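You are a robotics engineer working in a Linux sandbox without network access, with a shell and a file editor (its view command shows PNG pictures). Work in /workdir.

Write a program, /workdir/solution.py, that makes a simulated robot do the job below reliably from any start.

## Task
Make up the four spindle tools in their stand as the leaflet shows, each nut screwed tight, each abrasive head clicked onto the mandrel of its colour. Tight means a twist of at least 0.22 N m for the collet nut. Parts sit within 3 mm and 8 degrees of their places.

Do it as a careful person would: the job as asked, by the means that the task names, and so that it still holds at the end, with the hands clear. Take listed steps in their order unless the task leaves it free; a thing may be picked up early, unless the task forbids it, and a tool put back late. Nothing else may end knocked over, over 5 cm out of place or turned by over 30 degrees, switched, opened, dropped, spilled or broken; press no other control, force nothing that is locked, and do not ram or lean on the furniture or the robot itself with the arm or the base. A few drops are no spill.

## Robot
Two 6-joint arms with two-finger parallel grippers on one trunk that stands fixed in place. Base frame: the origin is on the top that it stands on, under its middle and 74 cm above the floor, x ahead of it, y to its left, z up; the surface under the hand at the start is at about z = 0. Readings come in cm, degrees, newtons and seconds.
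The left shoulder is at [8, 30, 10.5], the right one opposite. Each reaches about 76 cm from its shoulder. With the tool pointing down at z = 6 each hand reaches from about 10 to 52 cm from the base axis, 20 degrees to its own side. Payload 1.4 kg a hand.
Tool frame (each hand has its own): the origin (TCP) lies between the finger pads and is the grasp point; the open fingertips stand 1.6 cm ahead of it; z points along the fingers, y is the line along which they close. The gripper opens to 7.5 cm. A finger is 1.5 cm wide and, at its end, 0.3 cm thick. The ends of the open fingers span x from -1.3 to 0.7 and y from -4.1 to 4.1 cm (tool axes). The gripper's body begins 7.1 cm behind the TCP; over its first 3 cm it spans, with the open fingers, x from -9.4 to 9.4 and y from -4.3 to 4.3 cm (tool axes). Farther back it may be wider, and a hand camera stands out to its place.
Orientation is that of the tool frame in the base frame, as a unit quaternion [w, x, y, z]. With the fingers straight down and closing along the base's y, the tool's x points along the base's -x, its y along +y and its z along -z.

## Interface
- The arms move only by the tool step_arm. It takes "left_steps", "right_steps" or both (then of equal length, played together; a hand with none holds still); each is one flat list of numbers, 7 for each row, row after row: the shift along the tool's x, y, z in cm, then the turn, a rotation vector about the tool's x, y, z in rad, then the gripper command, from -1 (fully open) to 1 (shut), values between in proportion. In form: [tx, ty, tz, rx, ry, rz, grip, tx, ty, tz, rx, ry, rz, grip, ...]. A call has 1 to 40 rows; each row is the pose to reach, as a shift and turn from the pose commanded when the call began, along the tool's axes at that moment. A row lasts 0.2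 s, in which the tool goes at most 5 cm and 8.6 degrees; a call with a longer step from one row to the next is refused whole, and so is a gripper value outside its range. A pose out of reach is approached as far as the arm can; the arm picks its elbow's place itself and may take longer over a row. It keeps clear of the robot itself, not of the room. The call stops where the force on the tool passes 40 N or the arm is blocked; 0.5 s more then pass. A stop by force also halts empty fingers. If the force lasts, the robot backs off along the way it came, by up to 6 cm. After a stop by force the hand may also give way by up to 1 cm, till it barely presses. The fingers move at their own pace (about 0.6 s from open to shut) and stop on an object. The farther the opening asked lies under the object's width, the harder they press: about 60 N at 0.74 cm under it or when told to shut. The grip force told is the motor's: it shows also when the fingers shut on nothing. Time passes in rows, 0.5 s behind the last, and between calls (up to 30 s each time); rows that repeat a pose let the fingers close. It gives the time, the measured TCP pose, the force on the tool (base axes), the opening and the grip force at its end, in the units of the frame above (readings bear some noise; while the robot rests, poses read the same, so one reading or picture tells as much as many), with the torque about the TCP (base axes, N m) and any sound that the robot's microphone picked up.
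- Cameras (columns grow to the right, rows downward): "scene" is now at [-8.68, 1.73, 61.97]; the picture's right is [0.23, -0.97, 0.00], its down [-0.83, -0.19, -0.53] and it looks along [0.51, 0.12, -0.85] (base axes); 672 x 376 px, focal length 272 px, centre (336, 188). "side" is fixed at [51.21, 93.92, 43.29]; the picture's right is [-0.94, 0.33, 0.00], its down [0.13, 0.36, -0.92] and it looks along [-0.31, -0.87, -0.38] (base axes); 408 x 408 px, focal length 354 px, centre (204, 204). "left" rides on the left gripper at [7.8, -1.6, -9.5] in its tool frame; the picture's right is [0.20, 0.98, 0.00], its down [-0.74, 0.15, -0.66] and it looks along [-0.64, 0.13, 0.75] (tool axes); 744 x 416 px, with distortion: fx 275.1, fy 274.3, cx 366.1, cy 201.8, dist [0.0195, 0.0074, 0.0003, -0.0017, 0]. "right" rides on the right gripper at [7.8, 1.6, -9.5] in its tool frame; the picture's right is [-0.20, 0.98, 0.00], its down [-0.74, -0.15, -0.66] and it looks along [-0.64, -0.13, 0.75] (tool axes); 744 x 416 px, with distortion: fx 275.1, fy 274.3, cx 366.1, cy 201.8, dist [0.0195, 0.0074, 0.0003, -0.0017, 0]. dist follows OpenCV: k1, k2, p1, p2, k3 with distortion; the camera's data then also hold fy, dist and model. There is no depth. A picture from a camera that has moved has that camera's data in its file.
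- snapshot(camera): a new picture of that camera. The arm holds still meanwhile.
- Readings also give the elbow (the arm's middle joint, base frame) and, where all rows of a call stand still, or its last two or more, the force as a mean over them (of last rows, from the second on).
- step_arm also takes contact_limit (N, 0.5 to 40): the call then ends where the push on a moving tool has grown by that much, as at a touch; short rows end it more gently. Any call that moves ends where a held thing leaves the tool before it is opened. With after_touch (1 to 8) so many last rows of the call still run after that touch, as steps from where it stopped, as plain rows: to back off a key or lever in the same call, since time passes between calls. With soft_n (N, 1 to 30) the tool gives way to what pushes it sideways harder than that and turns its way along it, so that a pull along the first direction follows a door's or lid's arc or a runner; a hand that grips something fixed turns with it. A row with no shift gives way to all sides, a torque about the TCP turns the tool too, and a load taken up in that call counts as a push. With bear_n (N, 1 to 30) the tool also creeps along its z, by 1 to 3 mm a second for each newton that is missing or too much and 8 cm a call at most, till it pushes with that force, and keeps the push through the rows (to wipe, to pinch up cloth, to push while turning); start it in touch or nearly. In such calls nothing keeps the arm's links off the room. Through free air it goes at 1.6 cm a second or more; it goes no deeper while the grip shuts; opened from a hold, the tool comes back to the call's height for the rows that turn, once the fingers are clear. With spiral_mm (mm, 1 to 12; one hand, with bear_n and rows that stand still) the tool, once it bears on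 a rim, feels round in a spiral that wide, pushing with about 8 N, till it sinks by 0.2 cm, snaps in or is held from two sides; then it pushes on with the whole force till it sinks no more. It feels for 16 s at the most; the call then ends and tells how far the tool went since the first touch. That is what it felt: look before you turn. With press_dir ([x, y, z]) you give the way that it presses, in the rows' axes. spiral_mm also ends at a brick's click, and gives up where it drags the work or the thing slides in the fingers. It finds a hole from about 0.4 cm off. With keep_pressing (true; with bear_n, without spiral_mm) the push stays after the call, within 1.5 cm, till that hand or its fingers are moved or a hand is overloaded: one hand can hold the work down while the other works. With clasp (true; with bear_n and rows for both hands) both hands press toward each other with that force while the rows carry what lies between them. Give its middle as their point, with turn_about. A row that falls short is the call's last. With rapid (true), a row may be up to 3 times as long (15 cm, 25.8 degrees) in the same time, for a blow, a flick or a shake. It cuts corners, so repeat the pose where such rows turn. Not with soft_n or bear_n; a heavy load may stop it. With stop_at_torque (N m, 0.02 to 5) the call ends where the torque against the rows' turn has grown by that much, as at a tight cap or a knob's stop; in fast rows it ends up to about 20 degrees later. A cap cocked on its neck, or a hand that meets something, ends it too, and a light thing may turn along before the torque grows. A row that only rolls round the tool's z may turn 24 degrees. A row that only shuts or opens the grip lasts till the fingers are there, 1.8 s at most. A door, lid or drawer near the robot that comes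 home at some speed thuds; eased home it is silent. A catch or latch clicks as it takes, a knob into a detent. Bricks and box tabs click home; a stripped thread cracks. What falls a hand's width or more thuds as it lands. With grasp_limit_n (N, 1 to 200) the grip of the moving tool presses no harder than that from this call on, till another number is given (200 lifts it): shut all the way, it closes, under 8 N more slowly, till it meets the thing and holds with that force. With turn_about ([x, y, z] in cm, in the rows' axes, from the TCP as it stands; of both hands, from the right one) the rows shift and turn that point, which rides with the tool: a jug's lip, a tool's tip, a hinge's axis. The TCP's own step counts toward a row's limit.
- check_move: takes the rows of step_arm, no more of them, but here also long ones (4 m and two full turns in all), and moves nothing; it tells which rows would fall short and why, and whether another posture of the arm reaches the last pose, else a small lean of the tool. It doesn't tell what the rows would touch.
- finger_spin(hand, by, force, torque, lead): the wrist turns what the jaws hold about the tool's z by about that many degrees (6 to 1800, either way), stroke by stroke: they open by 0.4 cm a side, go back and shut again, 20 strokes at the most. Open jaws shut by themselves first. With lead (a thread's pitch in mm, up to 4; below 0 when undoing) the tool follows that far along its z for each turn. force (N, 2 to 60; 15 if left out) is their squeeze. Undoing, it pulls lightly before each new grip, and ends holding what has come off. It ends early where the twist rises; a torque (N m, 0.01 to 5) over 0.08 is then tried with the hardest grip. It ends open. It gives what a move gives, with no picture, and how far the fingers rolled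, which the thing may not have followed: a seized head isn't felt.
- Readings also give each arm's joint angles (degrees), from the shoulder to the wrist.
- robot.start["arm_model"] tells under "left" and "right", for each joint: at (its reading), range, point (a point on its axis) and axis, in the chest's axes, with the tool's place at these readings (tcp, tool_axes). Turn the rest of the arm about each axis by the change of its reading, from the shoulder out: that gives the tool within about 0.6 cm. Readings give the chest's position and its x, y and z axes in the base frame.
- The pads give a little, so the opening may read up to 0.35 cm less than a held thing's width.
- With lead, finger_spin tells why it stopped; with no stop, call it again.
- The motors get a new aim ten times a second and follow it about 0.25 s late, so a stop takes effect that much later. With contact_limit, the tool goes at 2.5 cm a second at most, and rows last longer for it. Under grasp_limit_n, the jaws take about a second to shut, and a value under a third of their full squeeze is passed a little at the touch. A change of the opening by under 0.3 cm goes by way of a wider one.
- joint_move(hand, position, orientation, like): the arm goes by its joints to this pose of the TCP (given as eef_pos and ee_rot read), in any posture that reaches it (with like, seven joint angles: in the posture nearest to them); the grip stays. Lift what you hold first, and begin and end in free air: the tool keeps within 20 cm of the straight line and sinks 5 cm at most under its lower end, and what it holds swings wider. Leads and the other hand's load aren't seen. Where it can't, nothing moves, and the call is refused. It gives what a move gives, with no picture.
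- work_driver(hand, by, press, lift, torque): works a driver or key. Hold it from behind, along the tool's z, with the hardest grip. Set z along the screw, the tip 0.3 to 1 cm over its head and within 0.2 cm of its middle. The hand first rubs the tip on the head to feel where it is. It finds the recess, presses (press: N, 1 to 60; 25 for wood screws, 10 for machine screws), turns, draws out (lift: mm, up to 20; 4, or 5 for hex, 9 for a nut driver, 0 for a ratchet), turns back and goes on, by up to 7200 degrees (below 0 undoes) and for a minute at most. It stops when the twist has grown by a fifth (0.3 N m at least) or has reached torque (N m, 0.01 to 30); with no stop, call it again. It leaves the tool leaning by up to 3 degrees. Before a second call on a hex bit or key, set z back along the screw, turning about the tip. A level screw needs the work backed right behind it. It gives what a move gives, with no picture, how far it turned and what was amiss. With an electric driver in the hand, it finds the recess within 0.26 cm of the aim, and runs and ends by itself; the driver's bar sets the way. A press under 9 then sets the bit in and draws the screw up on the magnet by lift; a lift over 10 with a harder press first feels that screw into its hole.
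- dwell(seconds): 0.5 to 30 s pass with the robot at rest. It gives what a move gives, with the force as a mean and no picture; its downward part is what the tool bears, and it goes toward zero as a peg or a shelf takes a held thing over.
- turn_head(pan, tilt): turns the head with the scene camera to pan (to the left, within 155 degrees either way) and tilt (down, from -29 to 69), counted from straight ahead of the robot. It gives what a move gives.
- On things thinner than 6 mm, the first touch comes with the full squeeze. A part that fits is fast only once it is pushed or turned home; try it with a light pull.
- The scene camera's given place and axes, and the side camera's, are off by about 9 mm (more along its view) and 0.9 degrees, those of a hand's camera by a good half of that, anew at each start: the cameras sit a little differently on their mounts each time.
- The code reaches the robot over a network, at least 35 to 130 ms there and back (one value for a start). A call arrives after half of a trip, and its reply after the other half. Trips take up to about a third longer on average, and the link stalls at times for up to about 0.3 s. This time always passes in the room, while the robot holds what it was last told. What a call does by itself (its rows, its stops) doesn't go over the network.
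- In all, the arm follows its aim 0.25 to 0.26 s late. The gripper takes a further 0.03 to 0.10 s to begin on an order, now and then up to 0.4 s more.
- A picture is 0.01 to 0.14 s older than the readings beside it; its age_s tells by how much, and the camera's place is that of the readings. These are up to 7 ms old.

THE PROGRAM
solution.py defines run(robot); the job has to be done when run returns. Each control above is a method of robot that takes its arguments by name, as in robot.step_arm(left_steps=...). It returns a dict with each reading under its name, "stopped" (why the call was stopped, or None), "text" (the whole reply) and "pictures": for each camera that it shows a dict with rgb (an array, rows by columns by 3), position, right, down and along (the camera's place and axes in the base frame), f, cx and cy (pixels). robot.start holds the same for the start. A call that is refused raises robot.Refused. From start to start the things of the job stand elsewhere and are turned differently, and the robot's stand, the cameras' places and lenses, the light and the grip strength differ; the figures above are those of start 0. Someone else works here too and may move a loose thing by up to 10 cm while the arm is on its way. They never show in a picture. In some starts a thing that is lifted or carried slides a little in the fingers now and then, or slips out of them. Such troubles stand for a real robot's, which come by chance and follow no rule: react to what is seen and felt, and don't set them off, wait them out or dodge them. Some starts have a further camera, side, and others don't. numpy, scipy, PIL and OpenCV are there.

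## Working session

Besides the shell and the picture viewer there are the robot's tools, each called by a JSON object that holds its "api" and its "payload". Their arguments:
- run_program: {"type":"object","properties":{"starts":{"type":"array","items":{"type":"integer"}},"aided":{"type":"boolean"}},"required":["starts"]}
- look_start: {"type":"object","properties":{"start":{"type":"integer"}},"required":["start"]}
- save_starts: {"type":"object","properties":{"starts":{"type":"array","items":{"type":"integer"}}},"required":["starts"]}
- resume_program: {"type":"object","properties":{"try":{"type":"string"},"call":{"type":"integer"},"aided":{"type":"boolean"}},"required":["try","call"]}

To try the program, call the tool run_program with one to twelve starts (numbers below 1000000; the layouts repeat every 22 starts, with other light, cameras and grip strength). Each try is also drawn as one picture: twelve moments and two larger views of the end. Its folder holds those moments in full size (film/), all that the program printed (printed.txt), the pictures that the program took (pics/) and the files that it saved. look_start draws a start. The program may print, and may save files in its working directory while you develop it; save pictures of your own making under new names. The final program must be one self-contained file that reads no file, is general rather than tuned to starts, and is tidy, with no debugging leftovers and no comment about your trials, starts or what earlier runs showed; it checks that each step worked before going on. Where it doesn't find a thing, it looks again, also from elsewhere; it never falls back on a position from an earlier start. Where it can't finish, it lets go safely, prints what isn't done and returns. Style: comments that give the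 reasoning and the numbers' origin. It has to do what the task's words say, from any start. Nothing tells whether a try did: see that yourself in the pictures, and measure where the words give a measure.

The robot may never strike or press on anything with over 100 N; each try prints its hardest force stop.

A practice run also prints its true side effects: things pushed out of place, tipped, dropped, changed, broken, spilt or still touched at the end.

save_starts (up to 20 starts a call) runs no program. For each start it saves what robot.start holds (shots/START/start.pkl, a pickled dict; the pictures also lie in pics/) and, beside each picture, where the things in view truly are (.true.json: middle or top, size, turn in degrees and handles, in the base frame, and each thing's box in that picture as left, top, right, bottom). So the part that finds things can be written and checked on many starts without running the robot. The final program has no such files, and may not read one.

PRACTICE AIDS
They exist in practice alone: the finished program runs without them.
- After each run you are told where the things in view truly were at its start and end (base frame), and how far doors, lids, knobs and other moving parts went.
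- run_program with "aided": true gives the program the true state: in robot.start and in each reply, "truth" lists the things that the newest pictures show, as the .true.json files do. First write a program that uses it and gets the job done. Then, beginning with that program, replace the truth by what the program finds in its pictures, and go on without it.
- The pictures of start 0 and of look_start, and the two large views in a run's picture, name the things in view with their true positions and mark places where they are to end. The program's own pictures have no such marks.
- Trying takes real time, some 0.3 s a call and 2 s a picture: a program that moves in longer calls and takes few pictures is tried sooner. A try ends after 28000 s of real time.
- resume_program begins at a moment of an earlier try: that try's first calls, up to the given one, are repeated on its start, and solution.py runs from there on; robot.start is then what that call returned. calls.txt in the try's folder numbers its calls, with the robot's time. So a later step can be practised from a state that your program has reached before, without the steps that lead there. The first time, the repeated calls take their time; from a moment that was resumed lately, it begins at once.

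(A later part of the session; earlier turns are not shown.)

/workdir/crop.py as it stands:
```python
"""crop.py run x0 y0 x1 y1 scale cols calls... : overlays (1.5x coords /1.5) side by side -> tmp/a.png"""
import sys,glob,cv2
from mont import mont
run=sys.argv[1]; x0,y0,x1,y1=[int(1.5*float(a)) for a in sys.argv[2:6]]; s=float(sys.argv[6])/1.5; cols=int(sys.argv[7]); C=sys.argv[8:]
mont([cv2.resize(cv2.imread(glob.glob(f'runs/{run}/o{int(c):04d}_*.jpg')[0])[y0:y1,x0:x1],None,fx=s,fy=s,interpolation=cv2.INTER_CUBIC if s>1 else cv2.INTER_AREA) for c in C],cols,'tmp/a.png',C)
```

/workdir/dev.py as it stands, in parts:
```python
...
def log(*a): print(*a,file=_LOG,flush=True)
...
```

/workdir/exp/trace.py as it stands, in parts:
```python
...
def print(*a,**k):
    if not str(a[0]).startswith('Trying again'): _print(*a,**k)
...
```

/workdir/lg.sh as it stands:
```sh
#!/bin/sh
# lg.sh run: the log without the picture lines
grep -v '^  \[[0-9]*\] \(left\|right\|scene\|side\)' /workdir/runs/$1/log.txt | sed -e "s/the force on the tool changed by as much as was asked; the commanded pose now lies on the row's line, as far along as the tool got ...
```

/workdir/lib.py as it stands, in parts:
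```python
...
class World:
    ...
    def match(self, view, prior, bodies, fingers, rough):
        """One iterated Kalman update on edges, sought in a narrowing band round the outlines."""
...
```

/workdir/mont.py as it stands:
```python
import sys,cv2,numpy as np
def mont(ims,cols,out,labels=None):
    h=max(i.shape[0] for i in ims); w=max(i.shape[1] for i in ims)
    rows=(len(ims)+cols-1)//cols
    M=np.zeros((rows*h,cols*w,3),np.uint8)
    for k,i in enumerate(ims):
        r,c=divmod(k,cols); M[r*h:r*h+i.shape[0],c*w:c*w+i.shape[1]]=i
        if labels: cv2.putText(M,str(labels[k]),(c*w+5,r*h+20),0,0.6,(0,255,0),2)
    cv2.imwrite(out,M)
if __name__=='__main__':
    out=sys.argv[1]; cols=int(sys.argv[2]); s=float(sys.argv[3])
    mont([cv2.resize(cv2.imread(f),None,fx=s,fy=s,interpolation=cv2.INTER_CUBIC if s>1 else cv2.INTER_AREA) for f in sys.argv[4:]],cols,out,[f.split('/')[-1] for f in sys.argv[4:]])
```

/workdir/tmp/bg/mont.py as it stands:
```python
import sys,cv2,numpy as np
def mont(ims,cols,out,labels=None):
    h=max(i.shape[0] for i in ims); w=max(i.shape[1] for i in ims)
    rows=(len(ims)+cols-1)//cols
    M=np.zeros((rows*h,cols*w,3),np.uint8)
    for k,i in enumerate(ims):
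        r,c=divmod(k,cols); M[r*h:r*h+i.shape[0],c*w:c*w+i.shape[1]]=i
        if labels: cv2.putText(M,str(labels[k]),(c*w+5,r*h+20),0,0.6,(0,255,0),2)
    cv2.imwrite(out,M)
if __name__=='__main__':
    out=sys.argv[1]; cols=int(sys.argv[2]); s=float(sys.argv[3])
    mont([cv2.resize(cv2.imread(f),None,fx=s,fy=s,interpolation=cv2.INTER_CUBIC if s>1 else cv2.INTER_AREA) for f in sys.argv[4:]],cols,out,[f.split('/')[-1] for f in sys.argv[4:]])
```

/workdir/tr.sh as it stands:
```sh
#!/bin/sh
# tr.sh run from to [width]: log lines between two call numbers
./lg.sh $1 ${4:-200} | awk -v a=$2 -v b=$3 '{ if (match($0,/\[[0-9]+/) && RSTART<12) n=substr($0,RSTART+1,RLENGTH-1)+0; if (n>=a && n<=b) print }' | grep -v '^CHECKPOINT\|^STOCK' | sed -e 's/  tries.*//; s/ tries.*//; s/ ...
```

{"api": "run_program", "payload": {"starts": [44,51,59,60,62,63,64,65]}}

```text
start 44: the program ran to its end; ended at 1417 s after 741 calls; force stops 0; side effects: none; picture: runs/032_start44/film.png
truly, at the start (base frame, cm): collet chuck middle [18.7, 38.6, 2.3], turned 91.0 degrees; spring collet middle [17.0, 21.2, 1.7], turned 122.0 degrees; router bit middle [32.5, -19.3, 4.9], turned -90.0 degrees; collet chuck middle [15.0, 50.0, 4.8], turned 75.0 degrees; spring collet middle [41.7, 25.8, 1.7], turned 115.0 degrees; red mandrel middle [32.5, -10.3, 4.6], turned -90.0 degrees; collet chuck middle [27.6, 27.8, 4.8], turned -82.0 degrees; spring collet middle [52.6, 27.1, 1.7], turned 142.0 degrees; blue mandrel middle [32.5, -23.8, 4.6], turned -90.0 degrees; collet chuck middle [39.4, 19.2, 4.8], turned 163.0 degrees; spring collet middle [49.9, 34.8, 1.7], turned 81.0 degrees; yellow mandrel middle [32.5, -14.8, 4.6], turned -90.0 degrees; collet nut middle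 [20.9, 15.2, 1.2], turned 103.0 degrees; collet nut middle [17.0, -9.4, 1.2], turned -7.0 degrees; flap wheel middle [51.9, -3.7, 1.9], turned 93.0 degrees; collet nut middle [24.5, -27.8, 1.2], turned -154.0 degrees
truly, at the end (base frame, cm): collet chuck middle [33.0, 16.1, 6.2], turned -93.0 degrees; spring collet middle [33.0, 1.8, 10.5], turned 170.0 degrees; router bit middle [33.0, 23.3, 12.1], turned -48.0 degrees; collet chuck middle [33.0, 23.4, 6.2], turned -93.0 degrees; spring collet middle [33.0, 9.0, 10.5], turned 109.0 degrees; red mandrel middle [33.0, 16.1, 11.8], turned -65.0 degrees; collet chuck middle [33.0, 9.0, 6.2], turned -93.0 degrees; spring collet middle [33.0, 16.1, 10.5], turned 121.0 degrees; blue mandrel middle [33.0, 9.0, 11.8], turned -20.0 degrees; collet chuck middle [33.0, 1.8, 6.2], turned 87.0 degrees; spring collet middle [33.0, 23.3, 10.5], turned 61.0 degrees; yellow mandrel middle [33.0, 1.8, 11.8], turned -73.0 degrees; collet nut middle [33.0, 23.4, 11.3], turned 130.0 degrees; collet nut middle [33.0, 9.0, 11.3], turned 12.0 degrees; flap wheel middle [33.0, 16.1, 16.7], turned 106.0 degrees; collet nut middle [33.0, 1.8, 11.3], turned 160.0 degrees
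parts [4, 5, 5, 5] tight 4
calls 741 cpu=170 rss=364 0 troubles []

start 51: the program ran to its end; ended at 1467 s after 759 calls; force stops 0; side effects: none; picture: runs/032_start51/film.png
truly, at the start (base frame, cm): collet chuck middle [38.5, 24.2, 2.2], turned -171.0 degrees; spring collet middle [58.5, -2.6, 1.7], turned 83.0 degrees; router bit middle [32.5, -49.3, 4.9], turned -90.0 degrees; collet chuck middle [43.2, -4.5, 4.8], turned 19.0 degrees; spring collet middle [39.0, 34.2, 1.1], turned -148.0 degrees; red mandrel middle [32.5, -40.3, 4.6], turned -90.0 degrees; collet chuck middle [6.2, 13.1, 4.8], turned 40.0 degrees; spring collet middle [13.1, 10.7, 1.7], turned -88.0 degrees; blue mandrel middle [32.5, -53.8, 4.6], turned -90.0 degrees; collet chuck middle [25.2, -2.2, 4.8], turned 27.0 degrees; spring collet middle [50.3, 10.2, 1.7], turned 145.0 degrees; yellow mandrel middle [32.5, -44.8, 4.6], turned -90.0 degrees; collet nut middle [15.5, -7.7, 1.2], turned -134.0 degrees; collet nut middle [55.3, -55.4, 1.2], turned -172.0 degrees; flap wheel middle [14.7, -38.3, 1.9], turned -130.0 degrees; collet nut middle [45.9, -23.9, 1.2], turned -70.0 degrees
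truly, at the end (base frame, cm): collet chuck middle [33.0, -6.7, 6.2], turned 87.0 degrees; spring collet middle [33.0, -28.2, 10.5], turned 34.0 degrees; router bit middle [33.0, -6.7, 12.1], turned 0.0 degrees; collet chuck middle [33.0, -28.2, 6.2], turned -93.0 degrees; spring collet middle [33.0, -6.7, 10.5], turned -10.0 degrees; red mandrel middle [33.0, -13.9, 11.8], turned -43.0 degrees; collet chuck middle [33.0, -13.9, 6.2], turned -93.0 degrees; spring collet middle [33.0, -13.9, 10.5], turned -144.0 degrees; blue mandrel middle [33.0, -21.1, 11.8], turned -51.0 degrees; collet chuck middle [33.0, -21.0, 6.2], turned -93.0 degrees; spring collet middle [33.0, -21.1, 10.5], turned 97.0 degrees; yellow mandrel middle [32.9, -28.2, 11.8], turned -62.0 degrees; collet nut middle [33.0, -6.7, 11.3], turned 124.0 degrees; collet nut middle [33.0, -28.2, 11.3], turned -147.0 degrees; flap wheel middle [32.9, -13.9, 16.7], turned -26.0 degrees; collet nut middle [33.0, -21.0, 11.3], turned -51.0 degrees
parts [4, 5, 5, 5] tight 4
calls 759 cpu=149 rss=337 0 troubles []

start 59: the program ran to its end; ended at 1551 s after 787 calls; force stops 0; side effects: none; picture: runs/032_start59/film.png
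truly, at the start (base frame, cm): collet chuck middle [44.0, 15.7, 4.8], turned 72.0 degrees; spring collet middle [48.4, 29.8, 1.7], turned 109.0 degrees; router bit middle [27.5, -29.3, 4.9], turned -90.0 degrees; collet chuck middle [10.8, 5.2, 4.8], turned -70.0 degrees; spring collet middle [26.4, 43.2, 1.7], turned 126.0 degrees; red mandrel middle [27.5, -20.3, 4.6], turned -90.0 degrees; collet chuck middle [16.1, 34.0, 4.8], turned -75.0 degrees; blue mandrel middle [27.5, -33.8, 4.6], turned -90.0 degrees; collet chuck middle [19.6, 23.2, 5.6], turned -176.0 degrees; spring collet middle [28.4, 19.5, 2.1], turned 3.0 degrees; yellow mandrel middle [27.5, -24.8, 4.6], turned -90.0 degrees; collet nut middle [39.7, -11.5, 1.2], turned 166.0 degrees; collet nut middle [5.2, -11.4, 1.2], turned 31.0 degrees; flap wheel middle [45.0, -25.0, 1.9], turned 70.0 degrees; collet nut middle [25.9, -50.2, 1.2], turned 81.0 degrees; felt bob middle [43.9, -37.1, 2.5], turned -61.0 degrees
truly, at the end (base frame, cm): collet chuck middle [28.0, -1.1, 6.2], turned 87.0 degrees; spring collet middle [28.0, -1.1, 10.5], turned 52.0 degrees; router bit middle [28.0, 13.3, 12.1], turned -3.0 degrees; collet chuck middle [28.0, -8.2, 6.2], turned -93.0 degrees; spring collet middle [28.0, 6.2, 10.5], turned 15.0 degrees; red mandrel middle [28.0, 6.2, 11.8], turned -63.0 degrees; collet chuck middle [28.0, 13.3, 6.2], turned 87.0 degrees; spring collet middle [28.0, 13.4, 10.5], turned -15.0 degrees; blue mandrel middle [28.0, -1.1, 11.8], turned -30.0 degrees; collet chuck middle [28.0, 6.2, 6.2], turned 87.0 degrees; spring collet middle [28.0, -8.2, 10.5], turned 39.0 degrees; yellow mandrel middle [28.0, -8.3, 11.8], turned -52.0 degrees; collet nut middle [28.0, -1.1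, 11.3], turned 172.0 degrees; collet nut middle [28.0, 6.2, 11.3], turned 63.0 degrees; flap wheel middle [28.0, 6.1, 16.7], turned 118.0 degrees; collet nut middle [28.0, -8.2, 11.3], turned 177.0 degrees
parts [4, 5, 5, 5] tight 4
calls 787 cpu=161 rss=336 4 troubles ['72:the left arm would have met the robot', '105:the chuck is not in its place', '189:lose collet', '189:the collet is not where it was']

start 60: the program ran to its end; ended at 1464 s after 803 calls; force stops 0; side effects: none; picture: runs/032_start60/film.png
truly, at the start (base frame, cm): collet chuck middle [33.4, 19.0, 4.8], turned -74.0 degrees; spring collet middle [46.0, 12.6, 1.7], turned -37.0 degrees; router bit middle [32.5, -59.3, 4.9], turned -90.0 degrees; collet chuck middle [40.7, -21.2, 4.8], turned -35.0 degrees; spring collet middle [25.6, -0.7, 2.5], turned -31.0 degrees; red mandrel middle [32.5, -50.3, 4.6], turned -90.0 degrees; collet chuck middle [24.0, -12.3, 4.8], turned 111.0 degrees; spring collet middle [13.3, -21.5, 1.7], turned 120.0 degrees; blue mandrel middle [32.5, -63.8, 4.6], turned -90.0 degrees; collet chuck middle [51.0, -32.1, 4.8], turned -173.0 degrees; spring collet middle [43.8, -27.7, 1.7], turned -99.0 degrees; yellow mandrel middle [32.5, -54.8, 4.6], turned -90.0 degrees; collet nut middle [10.2, -57.3, 1.2], turned -75.0 degrees; collet nut middle [26.5, -31.1, 1.2], turned 135.0 degrees; flap wheel middle [22.8, -43.6, 1.9], turned 6.0 degrees; collet nut middle [26.5, -64.1, 1.2], turned 102.0 degrees
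truly, at the end (base frame, cm): collet chuck middle [33.0, -16.6, 6.2], turned -93.0 degrees; spring collet middle [33.0, -16.6, 10.5], turned -57.0 degrees; router bit middle [33.0, -16.6, 12.1], turned -3.0 degrees; collet chuck middle [33.0, -31.1, 6.2], turned -93.0 degrees; spring collet middle [33.0, -24.0, 10.5], turned -92.0 degrees; red mandrel middle [33.0, -24.0, 11.8], turned -49.0 degrees; collet chuck middle [33.0, -23.9, 6.2], turned 87.0 degrees; spring collet middle [33.0, -31.1, 10.5], turned 96.0 degrees; blue mandrel middle [32.9, -31.1, 11.8], turned -41.0 degrees; collet chuck middle [33.0, -38.3, 6.2], turned 87.0 degrees; spring collet middle [33.0, -38.3, 10.5], turned -69.0 degrees; yellow mandrel middle [33.0, -38.3, 11.8], turned -78.0 degrees; collet nut middle [33.0, -31.1, 11.3], turned -31.0 degrees; collet nut middle [33.0, -16.6, 11.3], turned 150.0 degrees; flap wheel middle [32.9, -24.0, 16.7], turned 94.0 degrees; collet nut middle [33.0, -38.3, 11.3], turned 122.0 degrees
parts [4, 5, 5, 5] tight 4
calls 803 cpu=155 rss=341 2 troubles ['428:the nut slipped out of the fingers', '428:lose nut']

start 62: the program ran to its end; ended at 1585 s after 815 calls; force stops 0; side effects: none; picture: runs/032_start62/film.png
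truly, at the start (base frame, cm): collet chuck middle [38.3, 67.3, 4.8], turned -108.0 degrees; spring collet middle [48.7, 41.9, 1.7], turned 102.0 degrees; router bit middle [32.5, -9.3, 4.9], turned -90.0 degrees; collet chuck middle [27.0, 36.9, 4.8], turned 31.0 degrees; spring collet middle [41.2, 18.1, 1.7], turned 155.0 degrees; red mandrel middle [32.5, -0.3, 4.6], turned -90.0 degrees; collet chuck middle [13.4, 55.7, 4.8], turned 40.0 degrees; spring collet middle [45.8, 29.8, 1.7], turned -10.0 degrees; blue mandrel middle [32.5, -13.8, 4.6], turned -90.0 degrees; collet chuck middle [51.5, 56.2, 4.8], turned 46.0 degrees; spring collet middle [19.1, 20.9, 1.7], turned 168.0 degrees; yellow mandrel middle [32.5, -4.8, 4.6], turned -90.0 degrees; collet nut middle [51.3, 20.5, 1.2], turned 52.0 degrees; collet nut middle [48.7, -3.7, 1.2], turned 6.0 degrees; flap wheel middle [42.4, -12.0, 2.7], turned 176.0 degrees; collet nut middle [19.8, 29.7, 1.2], turned -82.0 degrees
truly, at the end (base frame, cm): collet chuck middle [33.0, 33.3, 6.2], turned -93.0 degrees; spring collet middle [33.0, 33.4, 10.5], turned 86.0 degrees; router bit middle [33.0, 33.3, 12.1], turned -18.0 degrees; collet chuck middle [33.0, 11.6, 6.2], turned -93.0 degrees; spring collet middle [33.0, 11.6, 10.5], turned 75.0 degrees; red mandrel middle [33.0, 26.2, 11.8], turned -50.0 degrees; collet chuck middle [33.0, 18.9, 6.2], turned -93.0 degrees; spring collet middle [33.0, 26.1, 10.5], turned -53.0 degrees; blue mandrel middle [33.1, 18.9, 11.8], turned -65.0 degrees; collet chuck middle [33.0, 26.1, 6.2], turned 87.0 degrees; spring collet middle [33.0, 18.9, 10.5], turned 144.0 degrees; yellow mandrel middle [33.0, 11.6, 11.8], turned -74.0 degrees; collet nut middle [33.0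, 26.1, 11.3], turned 17.0 degrees; collet nut middle [33.0, 18.9, 11.3], turned -2.0 degrees; flap wheel middle [32.9, 26.2, 16.7], turned -146.0 degrees; collet nut middle [33.0, 33.3, 11.3], turned -156.0 degrees
parts [4, 5, 5, 5] tight 4
calls 815 cpu=165 rss=342 6 troubles ['178:the chuck slipped out of the fingers', '178:lose chuck', '298:lose collet', '298:the collet is not where it was', '300:lose collet']

start 63: the program ran to its end; ended at 1509 s after 817 calls; force stops 0; side effects: none; picture: runs/032_start63/film.png
truly, at the start (base frame, cm): collet chuck middle [25.9, -12.2, 2.3], turned 140.0 degrees; spring collet middle [11.5, -10.1, 1.7], turned 119.0 degrees; router bit middle [32.5, -59.3, 4.9], turned -90.0 degrees; collet chuck middle [48.9, -24.7, 4.8], turned 51.0 degrees; spring collet middle [20.0, -20.1, 1.7], turned -100.0 degrees; red mandrel middle [32.5, -50.3, 4.6], turned -90.0 degrees; collet chuck middle [48.4, 4.2, 4.8], turned 31.0 degrees; spring collet middle [43.6, 11.2, 1.7], turned 36.0 degrees; blue mandrel middle [32.5, -63.8, 4.6], turned -90.0 degrees; collet chuck middle [24.2, -29.2, 4.8], turned 61.0 degrees; spring collet middle [50.8, -18.2, 1.7], turned -24.0 degrees; yellow mandrel middle [32.5, -54.8, 4.6], turned -90.0 degrees; collet nut middle [10.3, -55.2, 1.2], turned -40.0 degrees; collet nut middle [17.3, -32.1, 1.2], turned 80.0 degrees; flap wheel middle [49.2, -35.8, 1.9], turned 21.0 degrees; collet nut middle [37.6, -36.5, 1.2], turned -175.0 degrees
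truly, at the end (base frame, cm): collet chuck middle [33.0, -23.8, 6.2], turned -93.0 degrees; spring collet middle [33.0, -23.8, 10.5], turned 51.0 degrees; router bit middle [33.0, -16.7, 12.1], turned -19.0 degrees; collet chuck middle [33.0, -38.3, 6.2], turned -93.0 degrees; spring collet middle [33.0, -38.2, 10.5], turned -115.0 degrees; red mandrel middle [33.0, -23.9, 11.8], turned -47.0 degrees; collet chuck middle [33.0, -16.7, 6.2], turned 87.0 degrees; spring collet middle [33.0, -16.7, 10.5], turned 10.0 degrees; blue mandrel middle [32.9, -31.1, 11.8], turned -45.0 degrees; collet chuck middle [33.0, -31.0, 6.2], turned 87.0 degrees; spring collet middle [33.0, -31.1, 10.5], turned -49.0 degrees; yellow mandrel middle [33.1, -38.2, 11.8], turned -66.0 degrees; collet nut middle [33.0, -31.0, 11.3], turned 14.0 degrees; collet nut middle [33.0, -16.7, 11.3], turned -66.0 degrees; flap wheel middle [32.9, -23.9, 16.7], turned 54.0 degrees; collet nut middle [33.0, -23.8, 11.3], turned 80.0 degrees
parts [4, 5, 5, 5] tight 4
calls 817 cpu=158 rss=335 2 troubles ['103:the chuck slipped out of the fingers', '103:lose chuck']

start 64: the program ran to its end; ended at 1441 s after 720 calls; force stops 0; side effects: none; picture: runs/032_start64/film.png
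truly, at the start (base frame, cm): collet chuck middle [44.9, 30.6, 4.8], turned 146.0 degrees; spring collet middle [51.6, 15.2, 1.7], turned -158.0 degrees; router bit middle [32.5, -29.3, 4.9], turned -90.0 degrees; collet chuck middle [25.2, 18.2, 4.8], turned -80.0 degrees; spring collet middle [24.3, 35.3, 2.5], turned 99.0 degrees; red mandrel middle [32.5, -20.3, 4.6], turned -90.0 degrees; collet chuck middle [41.2, 41.4, 4.8], turned -73.0 degrees; spring collet middle [39.0, -4.0, 1.7], turned -103.0 degrees; blue mandrel middle [32.5, -33.8, 4.6], turned -90.0 degrees; collet chuck middle [47.1, 9.0, 4.8], turned -174.0 degrees; spring collet middle [23.4, -5.5, 1.7], turned -102.0 degrees; yellow mandrel middle [32.5, -24.8, 4.6], turned -90.0 degrees; collet nut middle [45.6, 1.3, 1.2], turned -54.0 degrees; collet nut middle [22.1, -14.2, 1.2], turned 94.0 degrees; flap wheel middle [23.6, -20.8, 1.9], turned -174.0 degrees; collet nut middle [3.3, -12.1, 1.2], turned 85.0 degrees
truly, at the end (base frame, cm): collet chuck middle [33.0, 6.1, 6.2], turned 87.0 degrees; spring collet middle [33.0, 6.1, 10.5], turned -175.0 degrees; router bit middle [33.0, 13.3, 12.1], turned -30.0 degrees; collet chuck middle [33.0, -1.1, 6.2], turned -93.0 degrees; spring collet middle [33.0, 13.3, 10.5], turned 39.0 degrees; red mandrel middle [33.0, 6.1, 11.8], turned -49.0 degrees; collet chuck middle [33.0, 13.3, 6.2], turned -93.0 degrees; spring collet middle [33.0, -1.2, 10.5], turned -147.0 degrees; blue mandrel middle [33.0, -1.2, 11.8], turned -32.0 degrees; collet chuck middle [33.0, -8.3, 6.2], turned 87.0 degrees; spring collet middle [33.0, -8.3, 10.5], turned -116.0 degrees; yellow mandrel middle [33.1, -8.3, 11.8], turned -63.0 degrees; collet nut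 middle [33.0, 13.3, 11.3], turned -70.0 degrees; collet nut middle [33.0, -1.1, 11.3], turned 101.0 degrees; flap wheel middle [32.9, 6.2, 16.7], turned -138.0 degrees; collet nut middle [33.0, 6.1, 11.3], turned 138.0 degrees
parts [4, 5, 5, 5] tight 4
calls 720 cpu=138 rss=334 0 troubles []

start 65: the program ran to its end; ended at 1496 s after 757 calls; force stops 0; side effects: none; picture: runs/032_start65/film.png
truly, at the start (base frame, cm): collet chuck middle [38.4, 34.5, 4.8], turned -6.0 degrees; spring collet middle [17.2, 20.6, 1.7], turned -174.0 degrees; router bit middle [32.5, -39.3, 4.9], turned -90.0 degrees; collet chuck middle [40.7, 0.7, 4.8], turned -135.0 degrees; spring collet middle [24.9, -17.3, 1.7], turned 170.0 degrees; red mandrel middle [32.5, -30.3, 4.6], turned -90.0 degrees; collet chuck middle [44.5, 9.4, 4.8], turned 63.0 degrees; spring collet middle [55.6, 18.4, 1.7], turned 133.0 degrees; blue mandrel middle [32.5, -43.8, 4.6], turned -90.0 degrees; collet chuck middle [38.7, -9.8, 4.8], turned 172.0 degrees; spring collet middle [22.3, -11.1, 1.7], turned -117.0 degrees; yellow mandrel middle [32.5, -34.8, 4.6], turned -90.0 degrees; collet nut middle [6.2, -49.6, 1.2], turned -47.0 degrees; collet nut middle [45.9, -52.7, 1.2], turned 149.0 degrees; flap wheel middle [39.8, -28.2, 2.7], turned 114.0 degrees; collet nut middle [19.5, -49.0, 1.2], turned -52.0 degrees
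truly, at the end (base frame, cm): collet chuck middle [33.0, 3.4, 6.2], turned -93.0 degrees; spring collet middle [33.0, 3.3, 10.5], turned -134.0 degrees; router bit middle [33.1, 3.3, 12.1], turned -25.0 degrees; collet chuck middle [33.0, -11.2, 6.2], turned -93.0 degrees; spring collet middle [33.0, -18.3, 10.5], turned 106.0 degrees; red mandrel middle [33.0, -4.0, 11.8], turned -51.0 degrees; collet chuck middle [33.0, -3.9, 6.2], turned 87.0 degrees; spring collet middle [33.0, -4.0, 10.5], turned 86.0 degrees; blue mandrel middle [33.0, -11.2, 11.8], turned -32.0 degrees; collet chuck middle [33.0, -18.2, 6.2], turned 87.0 degrees; spring collet middle [33.0, -11.1, 10.5], turned -160.0 degrees; yellow mandrel middle [33.0, -18.3, 11.8], turned -66.0 degrees; collet nut middle [33.0, -11.2, 11.3], turned 118.0 degrees; collet nut middle [33.0, -18.2, 11.3], turned -170.0 degrees; flap wheel middle [32.9, -4.0, 16.7], turned 157.0 degrees; collet nut middle [33.0, -3.9, 11.3], turned 65.0 degrees
parts [4, 5, 5, 5] tight 4
calls 757 cpu=143 rss=337 0 troubles []
```

```bash
cd /workdir; ./tr.sh 032_start59 64 112 200; echo =====; ./tr.sh 032_start62 292 312 200
```

```text
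[67 t159] stock taken; missing {}
[67 t159] survey cpu 53
[67 t159] leg chuck (16.09,34.09,0.00) t0.0 y14.9 left lean16 cost 1.7 
[69 t193] see chuck (16.10,34.07,0.00) t0.0 y16.9 share 0.97
[71 t195] see chuck (16.11,34.07,0.00) t0.1 y17.3 share 0.97
  [72] step_arm {'contact_limit': 18} None ["left hand out of reach, approached as far as the arm can: row 4 (row 4: the arm would meet the robot's body; short by 0.6 cm and 0.0 degrees)"]
TROUBLE [72] the left arm would have met the robot
[73 t200] leg chuck (16.11,34.07,0.00) t0.1 y17.3 left lean24 cost 1.9 
[75 t204] see chuck (16.11,34.14,0.00) t0.1 y13.3 share 0.95
[77 t207] see chuck (15.20,33.29,0.80) t0.1 y5.4 share 0.9
[77 t207] leg chuck (15.20,33.29,0.80) t0.1 y5.4 left lean20 cost 2.3 
[79 t210] see chuck (15.16,33.31,0.78) t0.7 y123.2 share 1.0
[79 t210] leg chuck (15.16,33.31,0.78) t0.7 y123.2 left lean20 cost 2.1 
[81 t212] see chuck (15.14,33.33,0.77) t0.9 y124.5 share 1.0
[86 t219] took (2.78,-0.00,8.28) t159.7 y89.9 w3.06 F[-2.5, 1.6, 0.4] T[-0.01, 0.0, -0.05]
[88 t220] see chuck H (2.77,-0.01,8.87) t156.6 y90.4 share 0.78 -> (14.73,33.26,3.20) t4.5 y124.4
[90 t228] see chuck H (1.87,-0.01,9.42) t160.1 y89.4 share 0.75 -> (28.18,13.32,7.64) t1.8 y1.4
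[94 t231] see chuck H (1.85,-0.01,9.42) t160.3 y89.4 share 0.76 -> (28.11,13.34,6.64) t0.3 y0.2
  [95] step_arm {'contact_limit': 9} stopped in row 11 (left hand): TOUCH ["stopped in row 11 (left hand): TOUCH"]
[95 t235] press from (27.96,13.24,2.07) t0.4 y0.2 w3.04 F[-2.8, 2.5, -4.3] T[-0.09, 0.04, -0.03]
[96 t237] pressed (8, None) (27.94,13.26,2.03) t0.4 y0.2 w3.04 F[2.1, 0.0, 7.0] T[-0.03, 0.23, -0.03]
[96 t237] press from (27.94,13.26,2.03) t0.4 y0.2 w3.04 F[2.1, 0.0, 7.0] T[-0.03, 0.23, -0.03]
[97 t240] pressed (8, None) (27.94,13.25,2.03) t0.4 y0.2 w3.04 F[3.6, -1.2, 7.8] T[-0.05, 0.27, -0.01]
[100 t244] INSERT chuck True (27.85,13.16,1.52) t0.7 y-2.5 seat (28.03,13.36,1.35) t0.0 y0.2 w3.04 F[0.2, 2.9, 24.4] T[-0.11, 0.69, -0.14]
[103 t248] see chuck (27.88,13.24,2.04) t0.6 y-1.5 share 0.77
[105 t251] see chuck (27.84,13.21,2.09) t1.0 y-0.7 share 0.77
[105 t251] SEATED chuck False [-0.19 -0.16  0.74] tilt 1.0
TROUBLE [105] the chuck is not in its place
[105 t251] leg chuck (27.84,13.21,2.09) t1.0 y-0.7 left lean24 cost 1.2 
[107 t256] see chuck (27.81,13.25,2.02) t1.3 y69.0 share 0.97
[107 t256] leg chuck (27.81,13.25,2.02) t1.3 y69.0 left lean28 cost 1.3 
[109 t260] see chuck (27.81,13.25,2.04) t1.2 y69.7 share 0.9
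[112 t267] took (3.85,-0.00,7.77) t152.0 y108.2 w3.15 F[0.0, 0.4, -0.1] T[-0.01, -0.04, -0.02]
=====
[294 t558] see collet (33.16,19.01,8.82) t0.5 y-99.9 share 0.86
[294 t558] SEATED collet True [ 0.01 -0.   -0.03] tilt 0.5
[294 t558] leg collet (41.39,18.19,0.00) t0.1 y50.4 left lean20 cost 1.6 
[296 t562] see collet (41.41,18.21,-0.07) t1.7 y50.4 share 0.81
[298 t564] see collet (41.41,18.21,-0.07) t1.7 y50.4 share 0.0
[298 t564] LOSE collet (41.41,18.21,-0.07) t1.7 y50.4
  search collet 0s (42,25,1.4) t91 g14 m3.2 s0.73 | (43,24,0.0) t0 g12 m2.4 s0.75 | (45,22,1.0) t80 g16 m3.2 s0.00
[298 t564] stock taken; missing {}
TROUBLE [298] the collet is not where it was
[298 t564] leg collet (42.19,24.94,1.37) t91.0 y-137.5 left lean80 cost 5.5 
[298 t564] leg collet (42.19,24.94,1.37) t91.0 y-137.5 left lean80 cost 5.5 
[300 t568] see collet (42.19,24.94,1.37) t91.0 y-137.5 share 0.37
[300 t568] LOSE collet (42.19,24.94,1.37) t91.0 y-137.5
  search collet 0s (44,25,0.0) t0 g20 m2.9 s0.78 | (45,23,1.2) t89 g9 m1.1 s0.27 | (42,26,1.0) t80 g6 m0.8 s0.13
[300 t568] stock taken; missing {}
TROUBLE [300] the collet is not where it was
[300 t568] leg collet (43.63,25.09,0.00) t0.0 y87.2 left lean20 cost 1.6 
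[302 t573] see collet (43.61,25.20,-0.00) t0.0 y87.2 share 0.81
[304 t576] see collet (43.65,25.20,-0.00) t0.0 y87.2 share 0.68
[307 t580] took (0.86,-0.00,3.60) t159.7 y138.2 w2.23 F[-2.9, -0.3, 1.6] T[-0.06, -0.05, 0.01]
[309 t581] see collet H (0.89,0.00,3.55) t159.3 y138.1 share 0.95 -> (43.60,25.21,2.95) t0.6 y87.3
[311 t586] see collet H (0.93,0.00,3.53) t159.0 y138.0 share 0.96 -> (33.16,11.97,12.73) t0.5 y10.7
```

View /workdir/runs/032_start65/film.png

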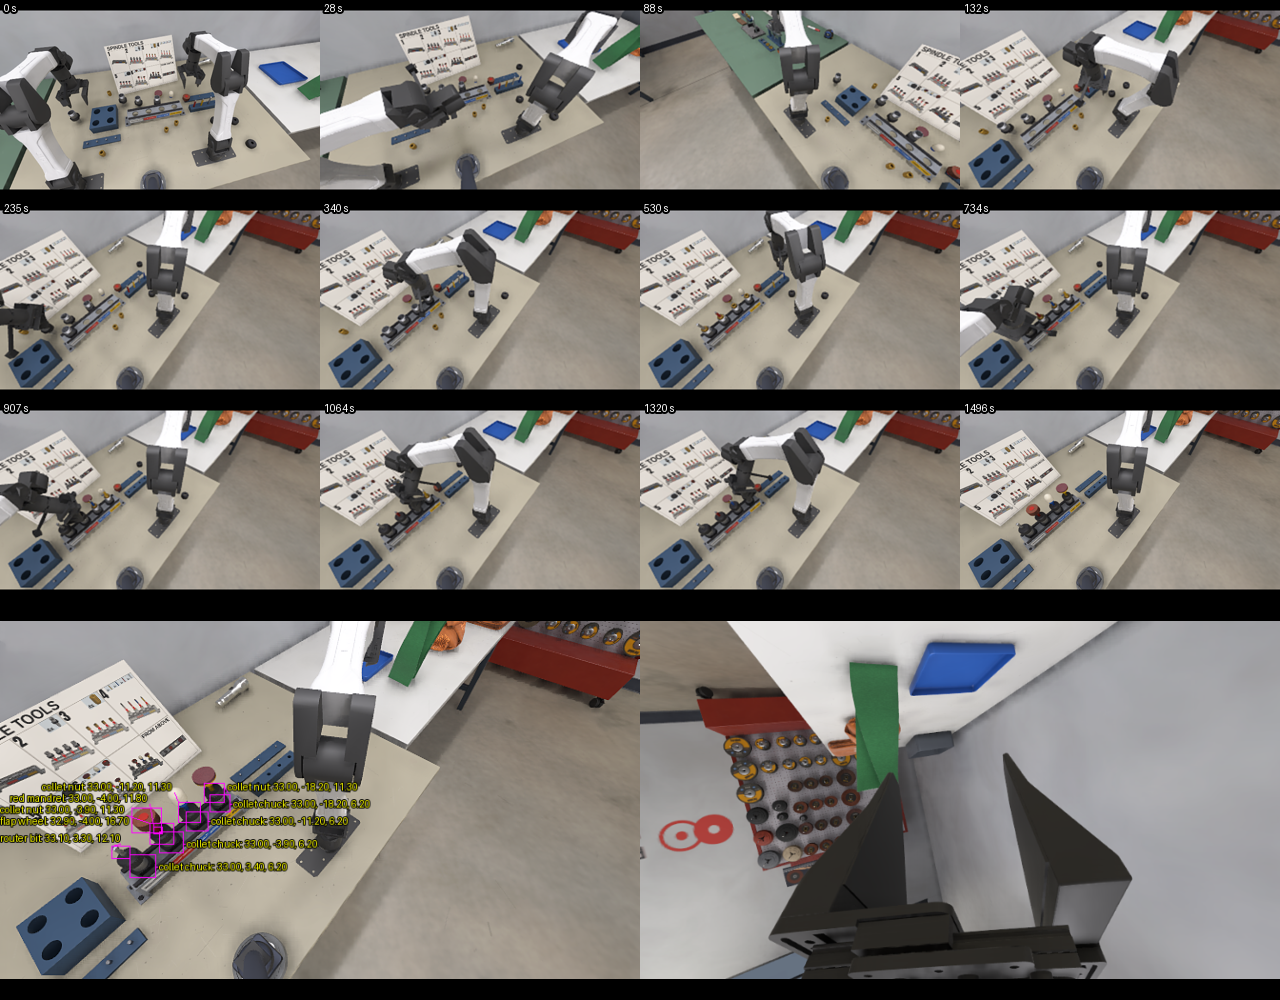

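```bash
cd /workdir; python crop.py 032_start59 130 0 620 300 1.4 2 69 71 75 77 79 88
```

```text
(no output)
```

View /workdir/tmp/a.png

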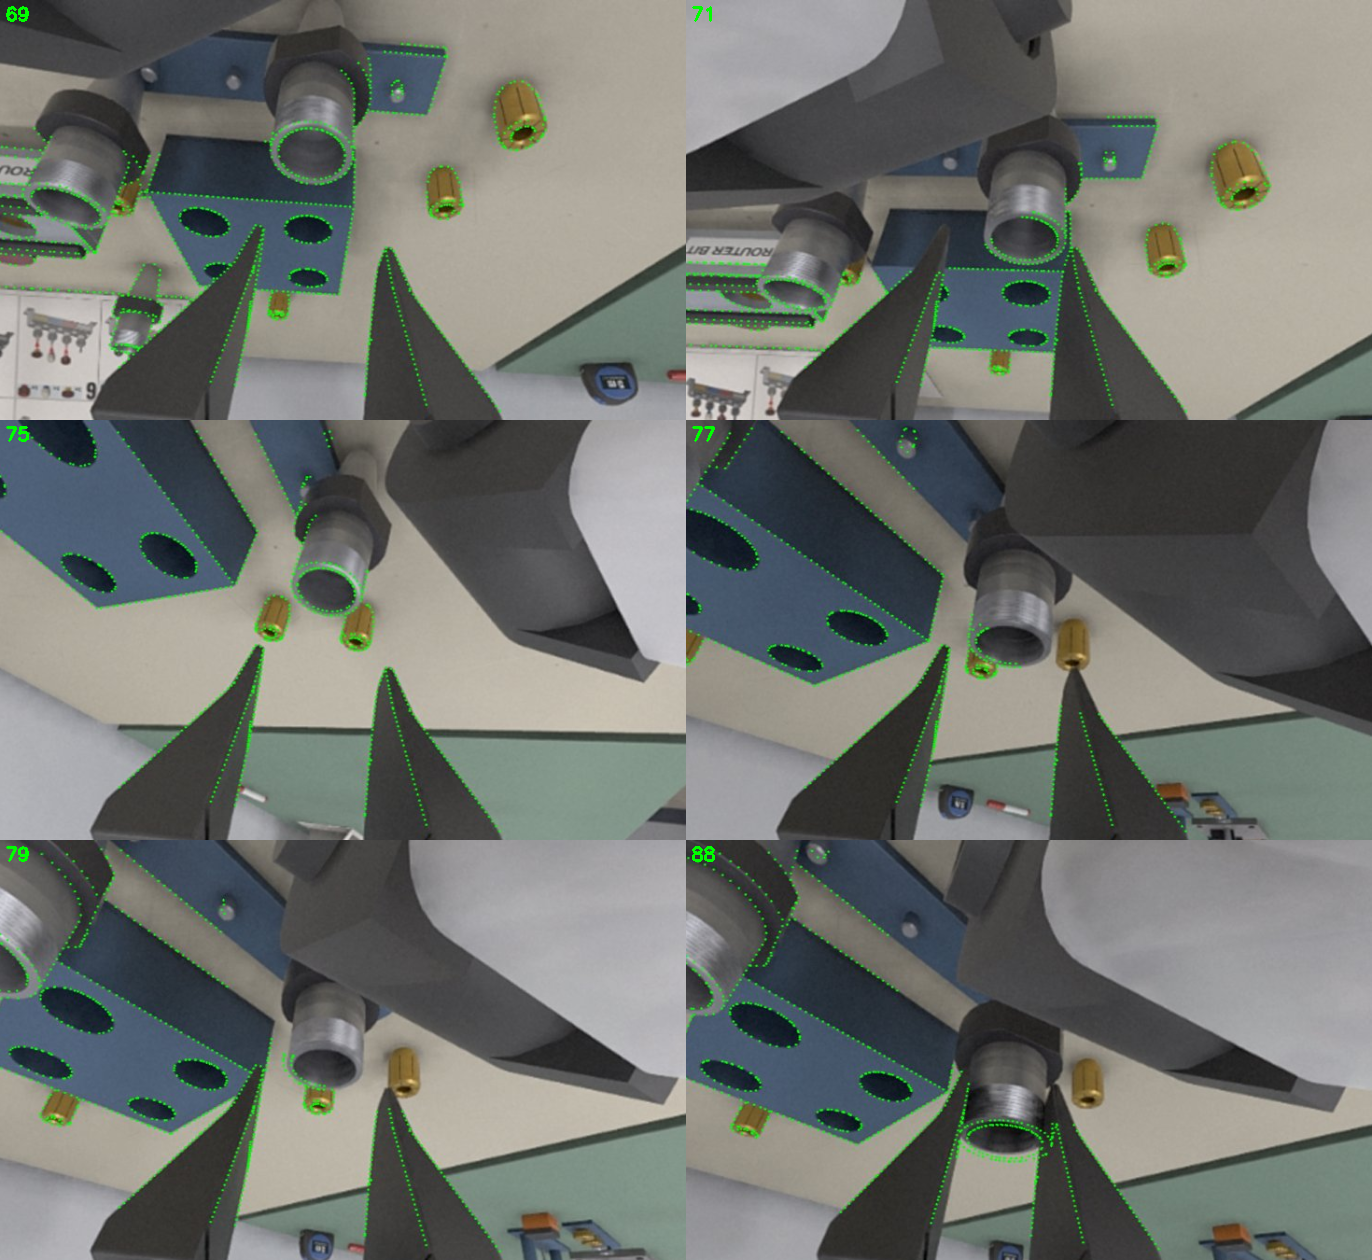

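```bash
cd /workdir; grep -A1 '^  \[\(69\|71\|75\|77\|79\|81\|88\|90\|94\)\] left' runs/032_start59/log.txt | grep -v '^--' | cut -c1-200; grep 'see collet (28\.[0-9]*,1[89]' runs/032_start59/log.txt | cut -c1-200; cat > tmp/counts.py <<'E'
import re,glob,numpy as np
# how the confirm looks changed a standing part's height or (chuck) heading
for f in sorted(glob.glob('/workdir/runs/02[89]*/log.txt')+glob.glob('/workdir/runs/03*/log.txt')):
    last=None
    for l in open(f):
        m=re.match(r'\[(\d+) t\d+\] (see|leg) ([a-z ]+) \((.*?)\) t([\d.]+) y(\S+)( share (\S+))?',l)
        if not m: continue
        p=np.array([*map(float,m[4].split(',')),float(m[5]),float(m[6])])
        if m[2]=='see' and last is not None and last[0]==m[3] and np.hypot(*(p-last[1])[:2])<2 and p[2]<2 and p[3]<9 and last[1][3]<9:
            dz=p[2]-last[1][2]; dy=(p[4]-last[1][4]+90)%180-90
            if abs(dz)>.3 or (m[3]=='chuck' and abs(dy)>15): print(f.split('/')[3],m[1],m[3],last[2],last[1][:3],'->',p[:3],f'dy{dy:.0f}',m[8],l[l.find('tries'):].strip())
        last=(m[3],p,m[2])
E
python tmp/counts.py
```

```text
  [69] left  0.04/0.33 sta364:0.89 blo259:1.00 sho63:0.84 lea81:0.84 chu119:0.92 chu89:0.92 col36:0.89 col69:0.90 col60:0.95 finH137:0.96 finH125:0.79
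[69 t193] see chuck (16.10,34.07,0.00) t0.0 y16.9 share 0.97  tries [0.94 0.72 0.93]
  [71] left  0.03/0.11 sta343:0.93 blo178:1.00 sho60:0.83 lea51:0.92 chu86:0.87 col31:0.97 col71:0.85 col59:0.93 finH95:1.00 finH126:0.99
[71 t195] see chuck (16.11,34.07,0.00) t0.1 y17.3 share 0.97  tries [0.95 0.79 0.95]
  [75] left  0.06/0.36 blo261:1.00 sho28:0.89 col38:0.82 col51:0.86 col54:0.85 finH135:0.93 finH126:0.82
[75 t204] see chuck (16.11,34.14,0.00) t0.1 y13.3 share 0.95  tries [0.91 0.69 0.92]
  [77] left  0.03/0.06 blo325:1.00 sho28:0.75 chu97:0.94 col29:0.86 col39:0.87 finH135:0.97 finH91:0.71
[77 t207] see chuck (15.20,33.29,0.80) t0.1 y5.4 share 0.9  tries [0.79 0.84 0.82]
  [79] left  0.03/0.17 blo286:1.00 sho27:0.89 lea37:1.00 chu172:0.96 col30:0.90 col42:0.76 finH136:0.96 finH108:0.69
[79 t210] see chuck (15.16,33.31,0.78) t0.7 y123.2 share 1.0  tries [0.84 0.21 0.87]
  [81] left  0.03/0.07 blo272:1.00 lea51:1.00 chu201:0.95 chu43:0.84 col28:0.96 col40:0.82 finH136:0.96 finH106:0.71
[81 t212] see chuck (15.14,33.33,0.77) t0.9 y124.5 share 1.0  tries [0.81 0.   0.83]
  [88] left  0.04/0.13 blo292:1.00 lea40:1.00 chu198:0.97 chu31:0.81 col28:0.93 finH97:0.97 finH95:0.67
[88 t220] see chuck H (2.77,-0.01,8.87) t156.6 y90.4 share 0.78 -> (14.73,33.26,3.20) t4.5 y124.4 tries [0.69 0.77]
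  [90] left  0.11/0.48 sta421:0.93 lon32:0.94 lea107:0.38 chu171:0.91 chu128:0.88 dis103:0.84 nut71:0.96 nut43:0.93 finH102:0.93 finH116:0.72
[90 t228] see chuck H (1.87,-0.01,9.42) t160.1 y89.4 share 0.75 -> (28.18,13.32,7.64) t1.8 y1.4 tries [0.54 0.74]
  [94] left  0.04/0.12 sta477:0.93 lon34:1.00 lea91:0.47 red34:0.82 chu179:0.88 chu129:0.85 dis104:0.79 nut71:0.94 nut44:0.93 finH103:0.91 finH118:0.69
[94 t231] see chuck H (1.85,-0.01,9.42) t160.3 y89.4 share 0.76 -> (28.11,13.34,6.64) t0.3 y0.2 tries [0.75 0.76]
[254 t500] see collet (28.34,19.58,0.43) t0.5 y38.9 share 0.92  tries [0.88 0.77]
[256 t502] see collet (28.35,19.58,0.44) t0.3 y38.9 share 0.94  tries [0.89 0.79]
028_start0 109 chuck leg [39.48 19.15 -0.  ] -> [ 3.976e+01  1.891e+01 -1.000e-02] dy89 1.0 tries [0.77 0.77 0.78 0.9  0.96 0.96 0.84 0.78 0.78]
028_start16 98 chuck leg [33.46 19.02 -0.  ] -> [33.49 18.92 -0.  ] dy57 0.9 tries [0.71 0.76 0.89 0.88 0.88 0.74 0.71 0.68 0.7 ]
028_start16 138 chuck leg [ 4.089e+01 -2.128e+01  1.000e-02] -> [ 40.94 -21.29   0.  ] dy26 0.85 tries [0.79 0.84 0.83 0.7  0.71 0.69 0.69 0.67 0.7 ]
028_start18 107 chuck leg [13.37 55.82 -0.  ] -> [ 1.337e+01  5.593e+01 -1.000e-02] dy17 0.89 tries [0.82 0.85 0.79 0.73 0.69 0.71 0.7  0.72 0.77]
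028_start19 69 chuck leg [48.62  4.07  0.  ] -> [48.66  4.16  0.  ] dy-20 0.83 tries [0.79 0.65 0.57 0.58 0.6  0.59 0.64 0.81 0.81]
028_start7 149 chuck leg [ 2.53e+01 -2.28e+00  1.00e-02] -> [25.32 -2.25  0.  ] dy85 0.92 tries [0.76 0.76 0.8  0.85 0.9  0.92 0.8  0.78 0.75]
028_start7 168 chuck leg [43.4  -4.48 -0.  ] -> [43.44 -4.48 -0.  ] dy-85 0.92 tries [0.71 0.69 0.73 0.8  0.89 0.9  0.8  0.74 0.7 ]
029_start23 97 chuck leg [51.29  3.77  0.  ] -> [51.33  3.85  0.  ] dy32 0.88 tries [0.79 0.85]
029_start23 140 chuck leg [ 21.92 -21.63  -0.  ] -> [ 2.20e+01 -2.16e+01 -1.00e-02] dy-83 0.89 tries [0.66 0.87]
029_start25 92 chuck leg [24.27 22.52  0.  ] -> [24.3  22.49 -0.  ] dy83 0.94 tries [0.74 0.92]
029_start25 118 chuck leg [42.87 21.49  0.  ] -> [42.89 21.54 -0.  ] dy54 0.88 tries [0.67 0.86]
029_start27 89 chuck leg [49.39 -9.97 -0.  ] -> [49.46 -9.67  0.  ] dy50 0.96 tries [0.78 0.94]
029_start27 132 chuck leg [ 20.98 -13.56   0.  ] -> [ 20.99 -13.52  -0.  ] dy-44 0.9 tries [0.71 0.89]
029_start33 167 collet leg [26.14  4.87 -0.62] -> [25.8   4.39 -0.  ] dy0 0.77 tries [0.55 0.69]
029_start33 679 flap wheel see [ 15.18 -19.43  -0.  ] -> [ 15.37 -19.43  -0.41] dy0 0.84 tries [0.62 0.8 ]
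029_start34 84 chuck leg [ 8.27 46.67  0.  ] -> [ 8.21 46.63 -0.  ] dy-54 0.92 tries [0.78 0.92]
029_start34 130 chuck leg [47.8 13.3 -0. ] -> [ 4.791e+01  1.348e+01 -1.000e-02] dy67 0.96 tries [0.75 0.95]
030_start26 137 chuck leg [43.55 22.3   0.  ] -> [43.56 22.34  0.  ] dy-31 0.89 tries [0.79 0.88]
030_start28 88 chuck leg [24.89 17.96  0.  ] -> [24.92 17.93 -0.  ] dy-44 0.84 tries [0.73 0.85]
030_start28 110 chuck leg [41.85 17.92 -0.  ] -> [ 4.187e+01  1.792e+01 -1.000e-02] dy-66 0.89 tries [0.74 0.9 ]
030_start28 133 chuck leg [12.32 12.29 -0.  ] -> [ 1.226e+01  1.228e+01 -1.000e-02] dy40 0.91 tries [0.8 0.9]
030_start35 99 chuck leg [32.93 73.46 -0.  ] -> [ 3.285e+01  7.336e+01 -1.000e-02] dy-30 0.85 tries [0.72 0.84]
030_start35 140 chuck leg [19.7  37.22  0.  ] -> [19.78 37.21 -0.  ] dy-72 0.81 tries [0.63 0.81]
030_start35 160 chuck leg [4.380e+01 3.053e+01 1.000e-02] -> [43.81 30.56 -0.  ] dy73 0.75 tries [0.58 0.75]
030_start39 122 chuck leg [21.49 -7.09  0.  ] -> [ 2.149e+01 -7.010e+00 -1.000e-02] dy28 0.86 tries [0.78 0.84]
030_start39 141 chuck leg [ 11.92 -15.13   0.  ] -> [ 1.201e+01 -1.517e+01 -1.000e-02] dy-28 0.89 tries [0.8  0.86]
030_start43 66 chuck leg [38.42 34.49  0.  ] -> [ 3.855e+01  3.455e+01 -1.000e-02] dy19 0.98 tries [0.92 0.95]
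030_start43 87 chuck leg [44.55  9.39 -0.  ] -> [44.57  9.41 -0.  ] dy-44 0.97 tries [0.82 0.95]
030_start43 113 chuck leg [ 4.074e+01  6.500e-01 -1.000e-02] -> [ 4.076e+01  7.400e-01 -1.000e-02] dy58 0.91 tries [0.76 0.9 ]
031_start114 98 chuck leg [31.02 66.33  0.  ] -> [31.04 66.28  0.  ] dy-44 0.83 tries [0.69 0.82]
031_start114 159 chuck leg [43.71 22.3  -0.  ] -> [ 4.369e+01  2.229e+01 -1.000e-02] dy-44 0.77 tries [0.65 0.77]
031_start116 68 chuck leg [49.47 23.52  0.  ] -> [49.52 23.44 -0.  ] dy-19 0.92 tries [0.86 0.89]
031_start116 110 chuck leg [41.73 17.92  0.  ] -> [41.75 17.93 -0.  ] dy-87 0.91 tries [0.73 0.89]
031_start116 188 collet leg [54.71 40.49  0.72] -> [55.1  41.13 -0.  ] dy0 0.84 tries [0.52 0.76]
031_start118 67 chuck leg [43.65 56.41  0.  ] -> [ 4.377e+01  5.638e+01 -1.000e-02] dy22 0.94 tries [0.87 0.92]
031_start118 89 chuck leg [13.06 55.31  0.  ] -> [ 1.317e+01  5.533e+01 -1.000e-02] dy-38 0.9 tries [0.78 0.88]
031_start118 113 chuck leg [ 3.874e+01  2.426e+01 -1.000e-02] -> [ 3.879e+01  2.428e+01 -1.000e-02] dy38 0.91 tries [0.81 0.9 ]
031_start118 138 chuck leg [23.81 22.48  0.  ] -> [23.85 22.49 -0.  ] dy20 0.92 tries [0.84 0.9 ]
031_start123 86 chuck leg [52.17 50.07  0.  ] -> [52.17 50.12 -0.  ] dy-58 0.92 tries [0.74 0.89]
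031_start125 118 chuck leg [44.02 15.78 -0.  ] -> [44.18 15.85 -0.  ] dy-41 0.9 tries [0.82 0.88]
031_start125 140 chuck leg [10.86  5.21 -0.  ] -> [ 1.082e+01  5.270e+00 -1.000e-02] dy-30 0.93 tries [0.81 0.91]
031_start125 279 collet leg [43.32 54.87  0.48] -> [4.344e+01 5.498e+01 2.000e-02] dy-0 0.81 tries [0.65 0.62 0.49 0.81]
031_start127 93 chuck leg [11.24 14.71  0.  ] -> [11.24 14.9   0.  ] dy-60 0.89 tries [0.71 0.86]
031_start127 114 chuck leg [21.56 -7.13  0.  ] -> [21.55 -7.09 -0.  ] dy16 0.89 tries [0.87 0.87]
031_start127 176 collet see [ 5.00e+01  1.13e+00 -1.00e-02] -> [51.3   0.71  0.8 ] dy-1 0.51 tries [0.03 0.03 0.46]
032_start44 110 chuck leg [39.53 19.12  0.  ] -> [ 3.959e+01  1.907e+01 -1.000e-02] dy-54 0.94 tries [0.75 0.92]
032_start51 89 chuck leg [ 6.35 13.2   0.  ] -> [ 6.39 13.27  0.  ] dy69 0.93 tries [0.72 0.9 ]
032_start51 132 chuck leg [ 4.352e+01 -4.330e+00 -2.000e-02] -> [ 4.348e+01 -4.380e+00 -2.000e-02] dy-26 0.92 tries [0.84 0.91]
032_start59 77 chuck see [16.11 34.14  0.  ] -> [15.2  33.29  0.8 ] dy-8 0.9 tries [0.79 0.84 0.82]
032_start59 79 chuck leg [15.2  33.29  0.8 ] -> [15.16 33.31  0.78] dy-62 1.0 tries [0.84 0.21 0.87]
032_start59 124 chuck see [27.81 13.25  2.04] -> [28.07 13.3   1.39] dy-70 0.92 tries [0.9]
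032_start60 110 chuck leg [ 40.9  -21.26  -0.  ] -> [ 4.092e+01 -2.123e+01 -1.000e-02] dy20 0.95 tries [0.86 0.92]
032_start60 133 chuck leg [ 51.23 -32.1   -0.  ] -> [ 5.121e+01 -3.203e+01 -1.000e-02] dy38 0.93 tries [0.77 0.91]
032_start62 153 chuck leg [5.174e+01 5.638e+01 1.000e-02] -> [5.17e+01 5.64e+01 1.00e-02] dy72 0.83 tries [0.64 0.82]
032_start62 188 chuck leg [13.09 55.26  0.  ] -> [13.17 55.23 -0.  ] dy-58 0.85 tries [0.62 0.84]
032_start64 107 chuck leg [26.39 18.6   0.  ] -> [26.42 18.63 -0.  ] dy-69 0.84 tries [0.66 0.83]
032_start65 114 chuck leg [ 4.091e+01  6.300e-01 -1.000e-02] -> [ 4.097e+01  6.400e-01 -1.000e-02] dy25 0.82 tries [0.75 0.8 ]
```

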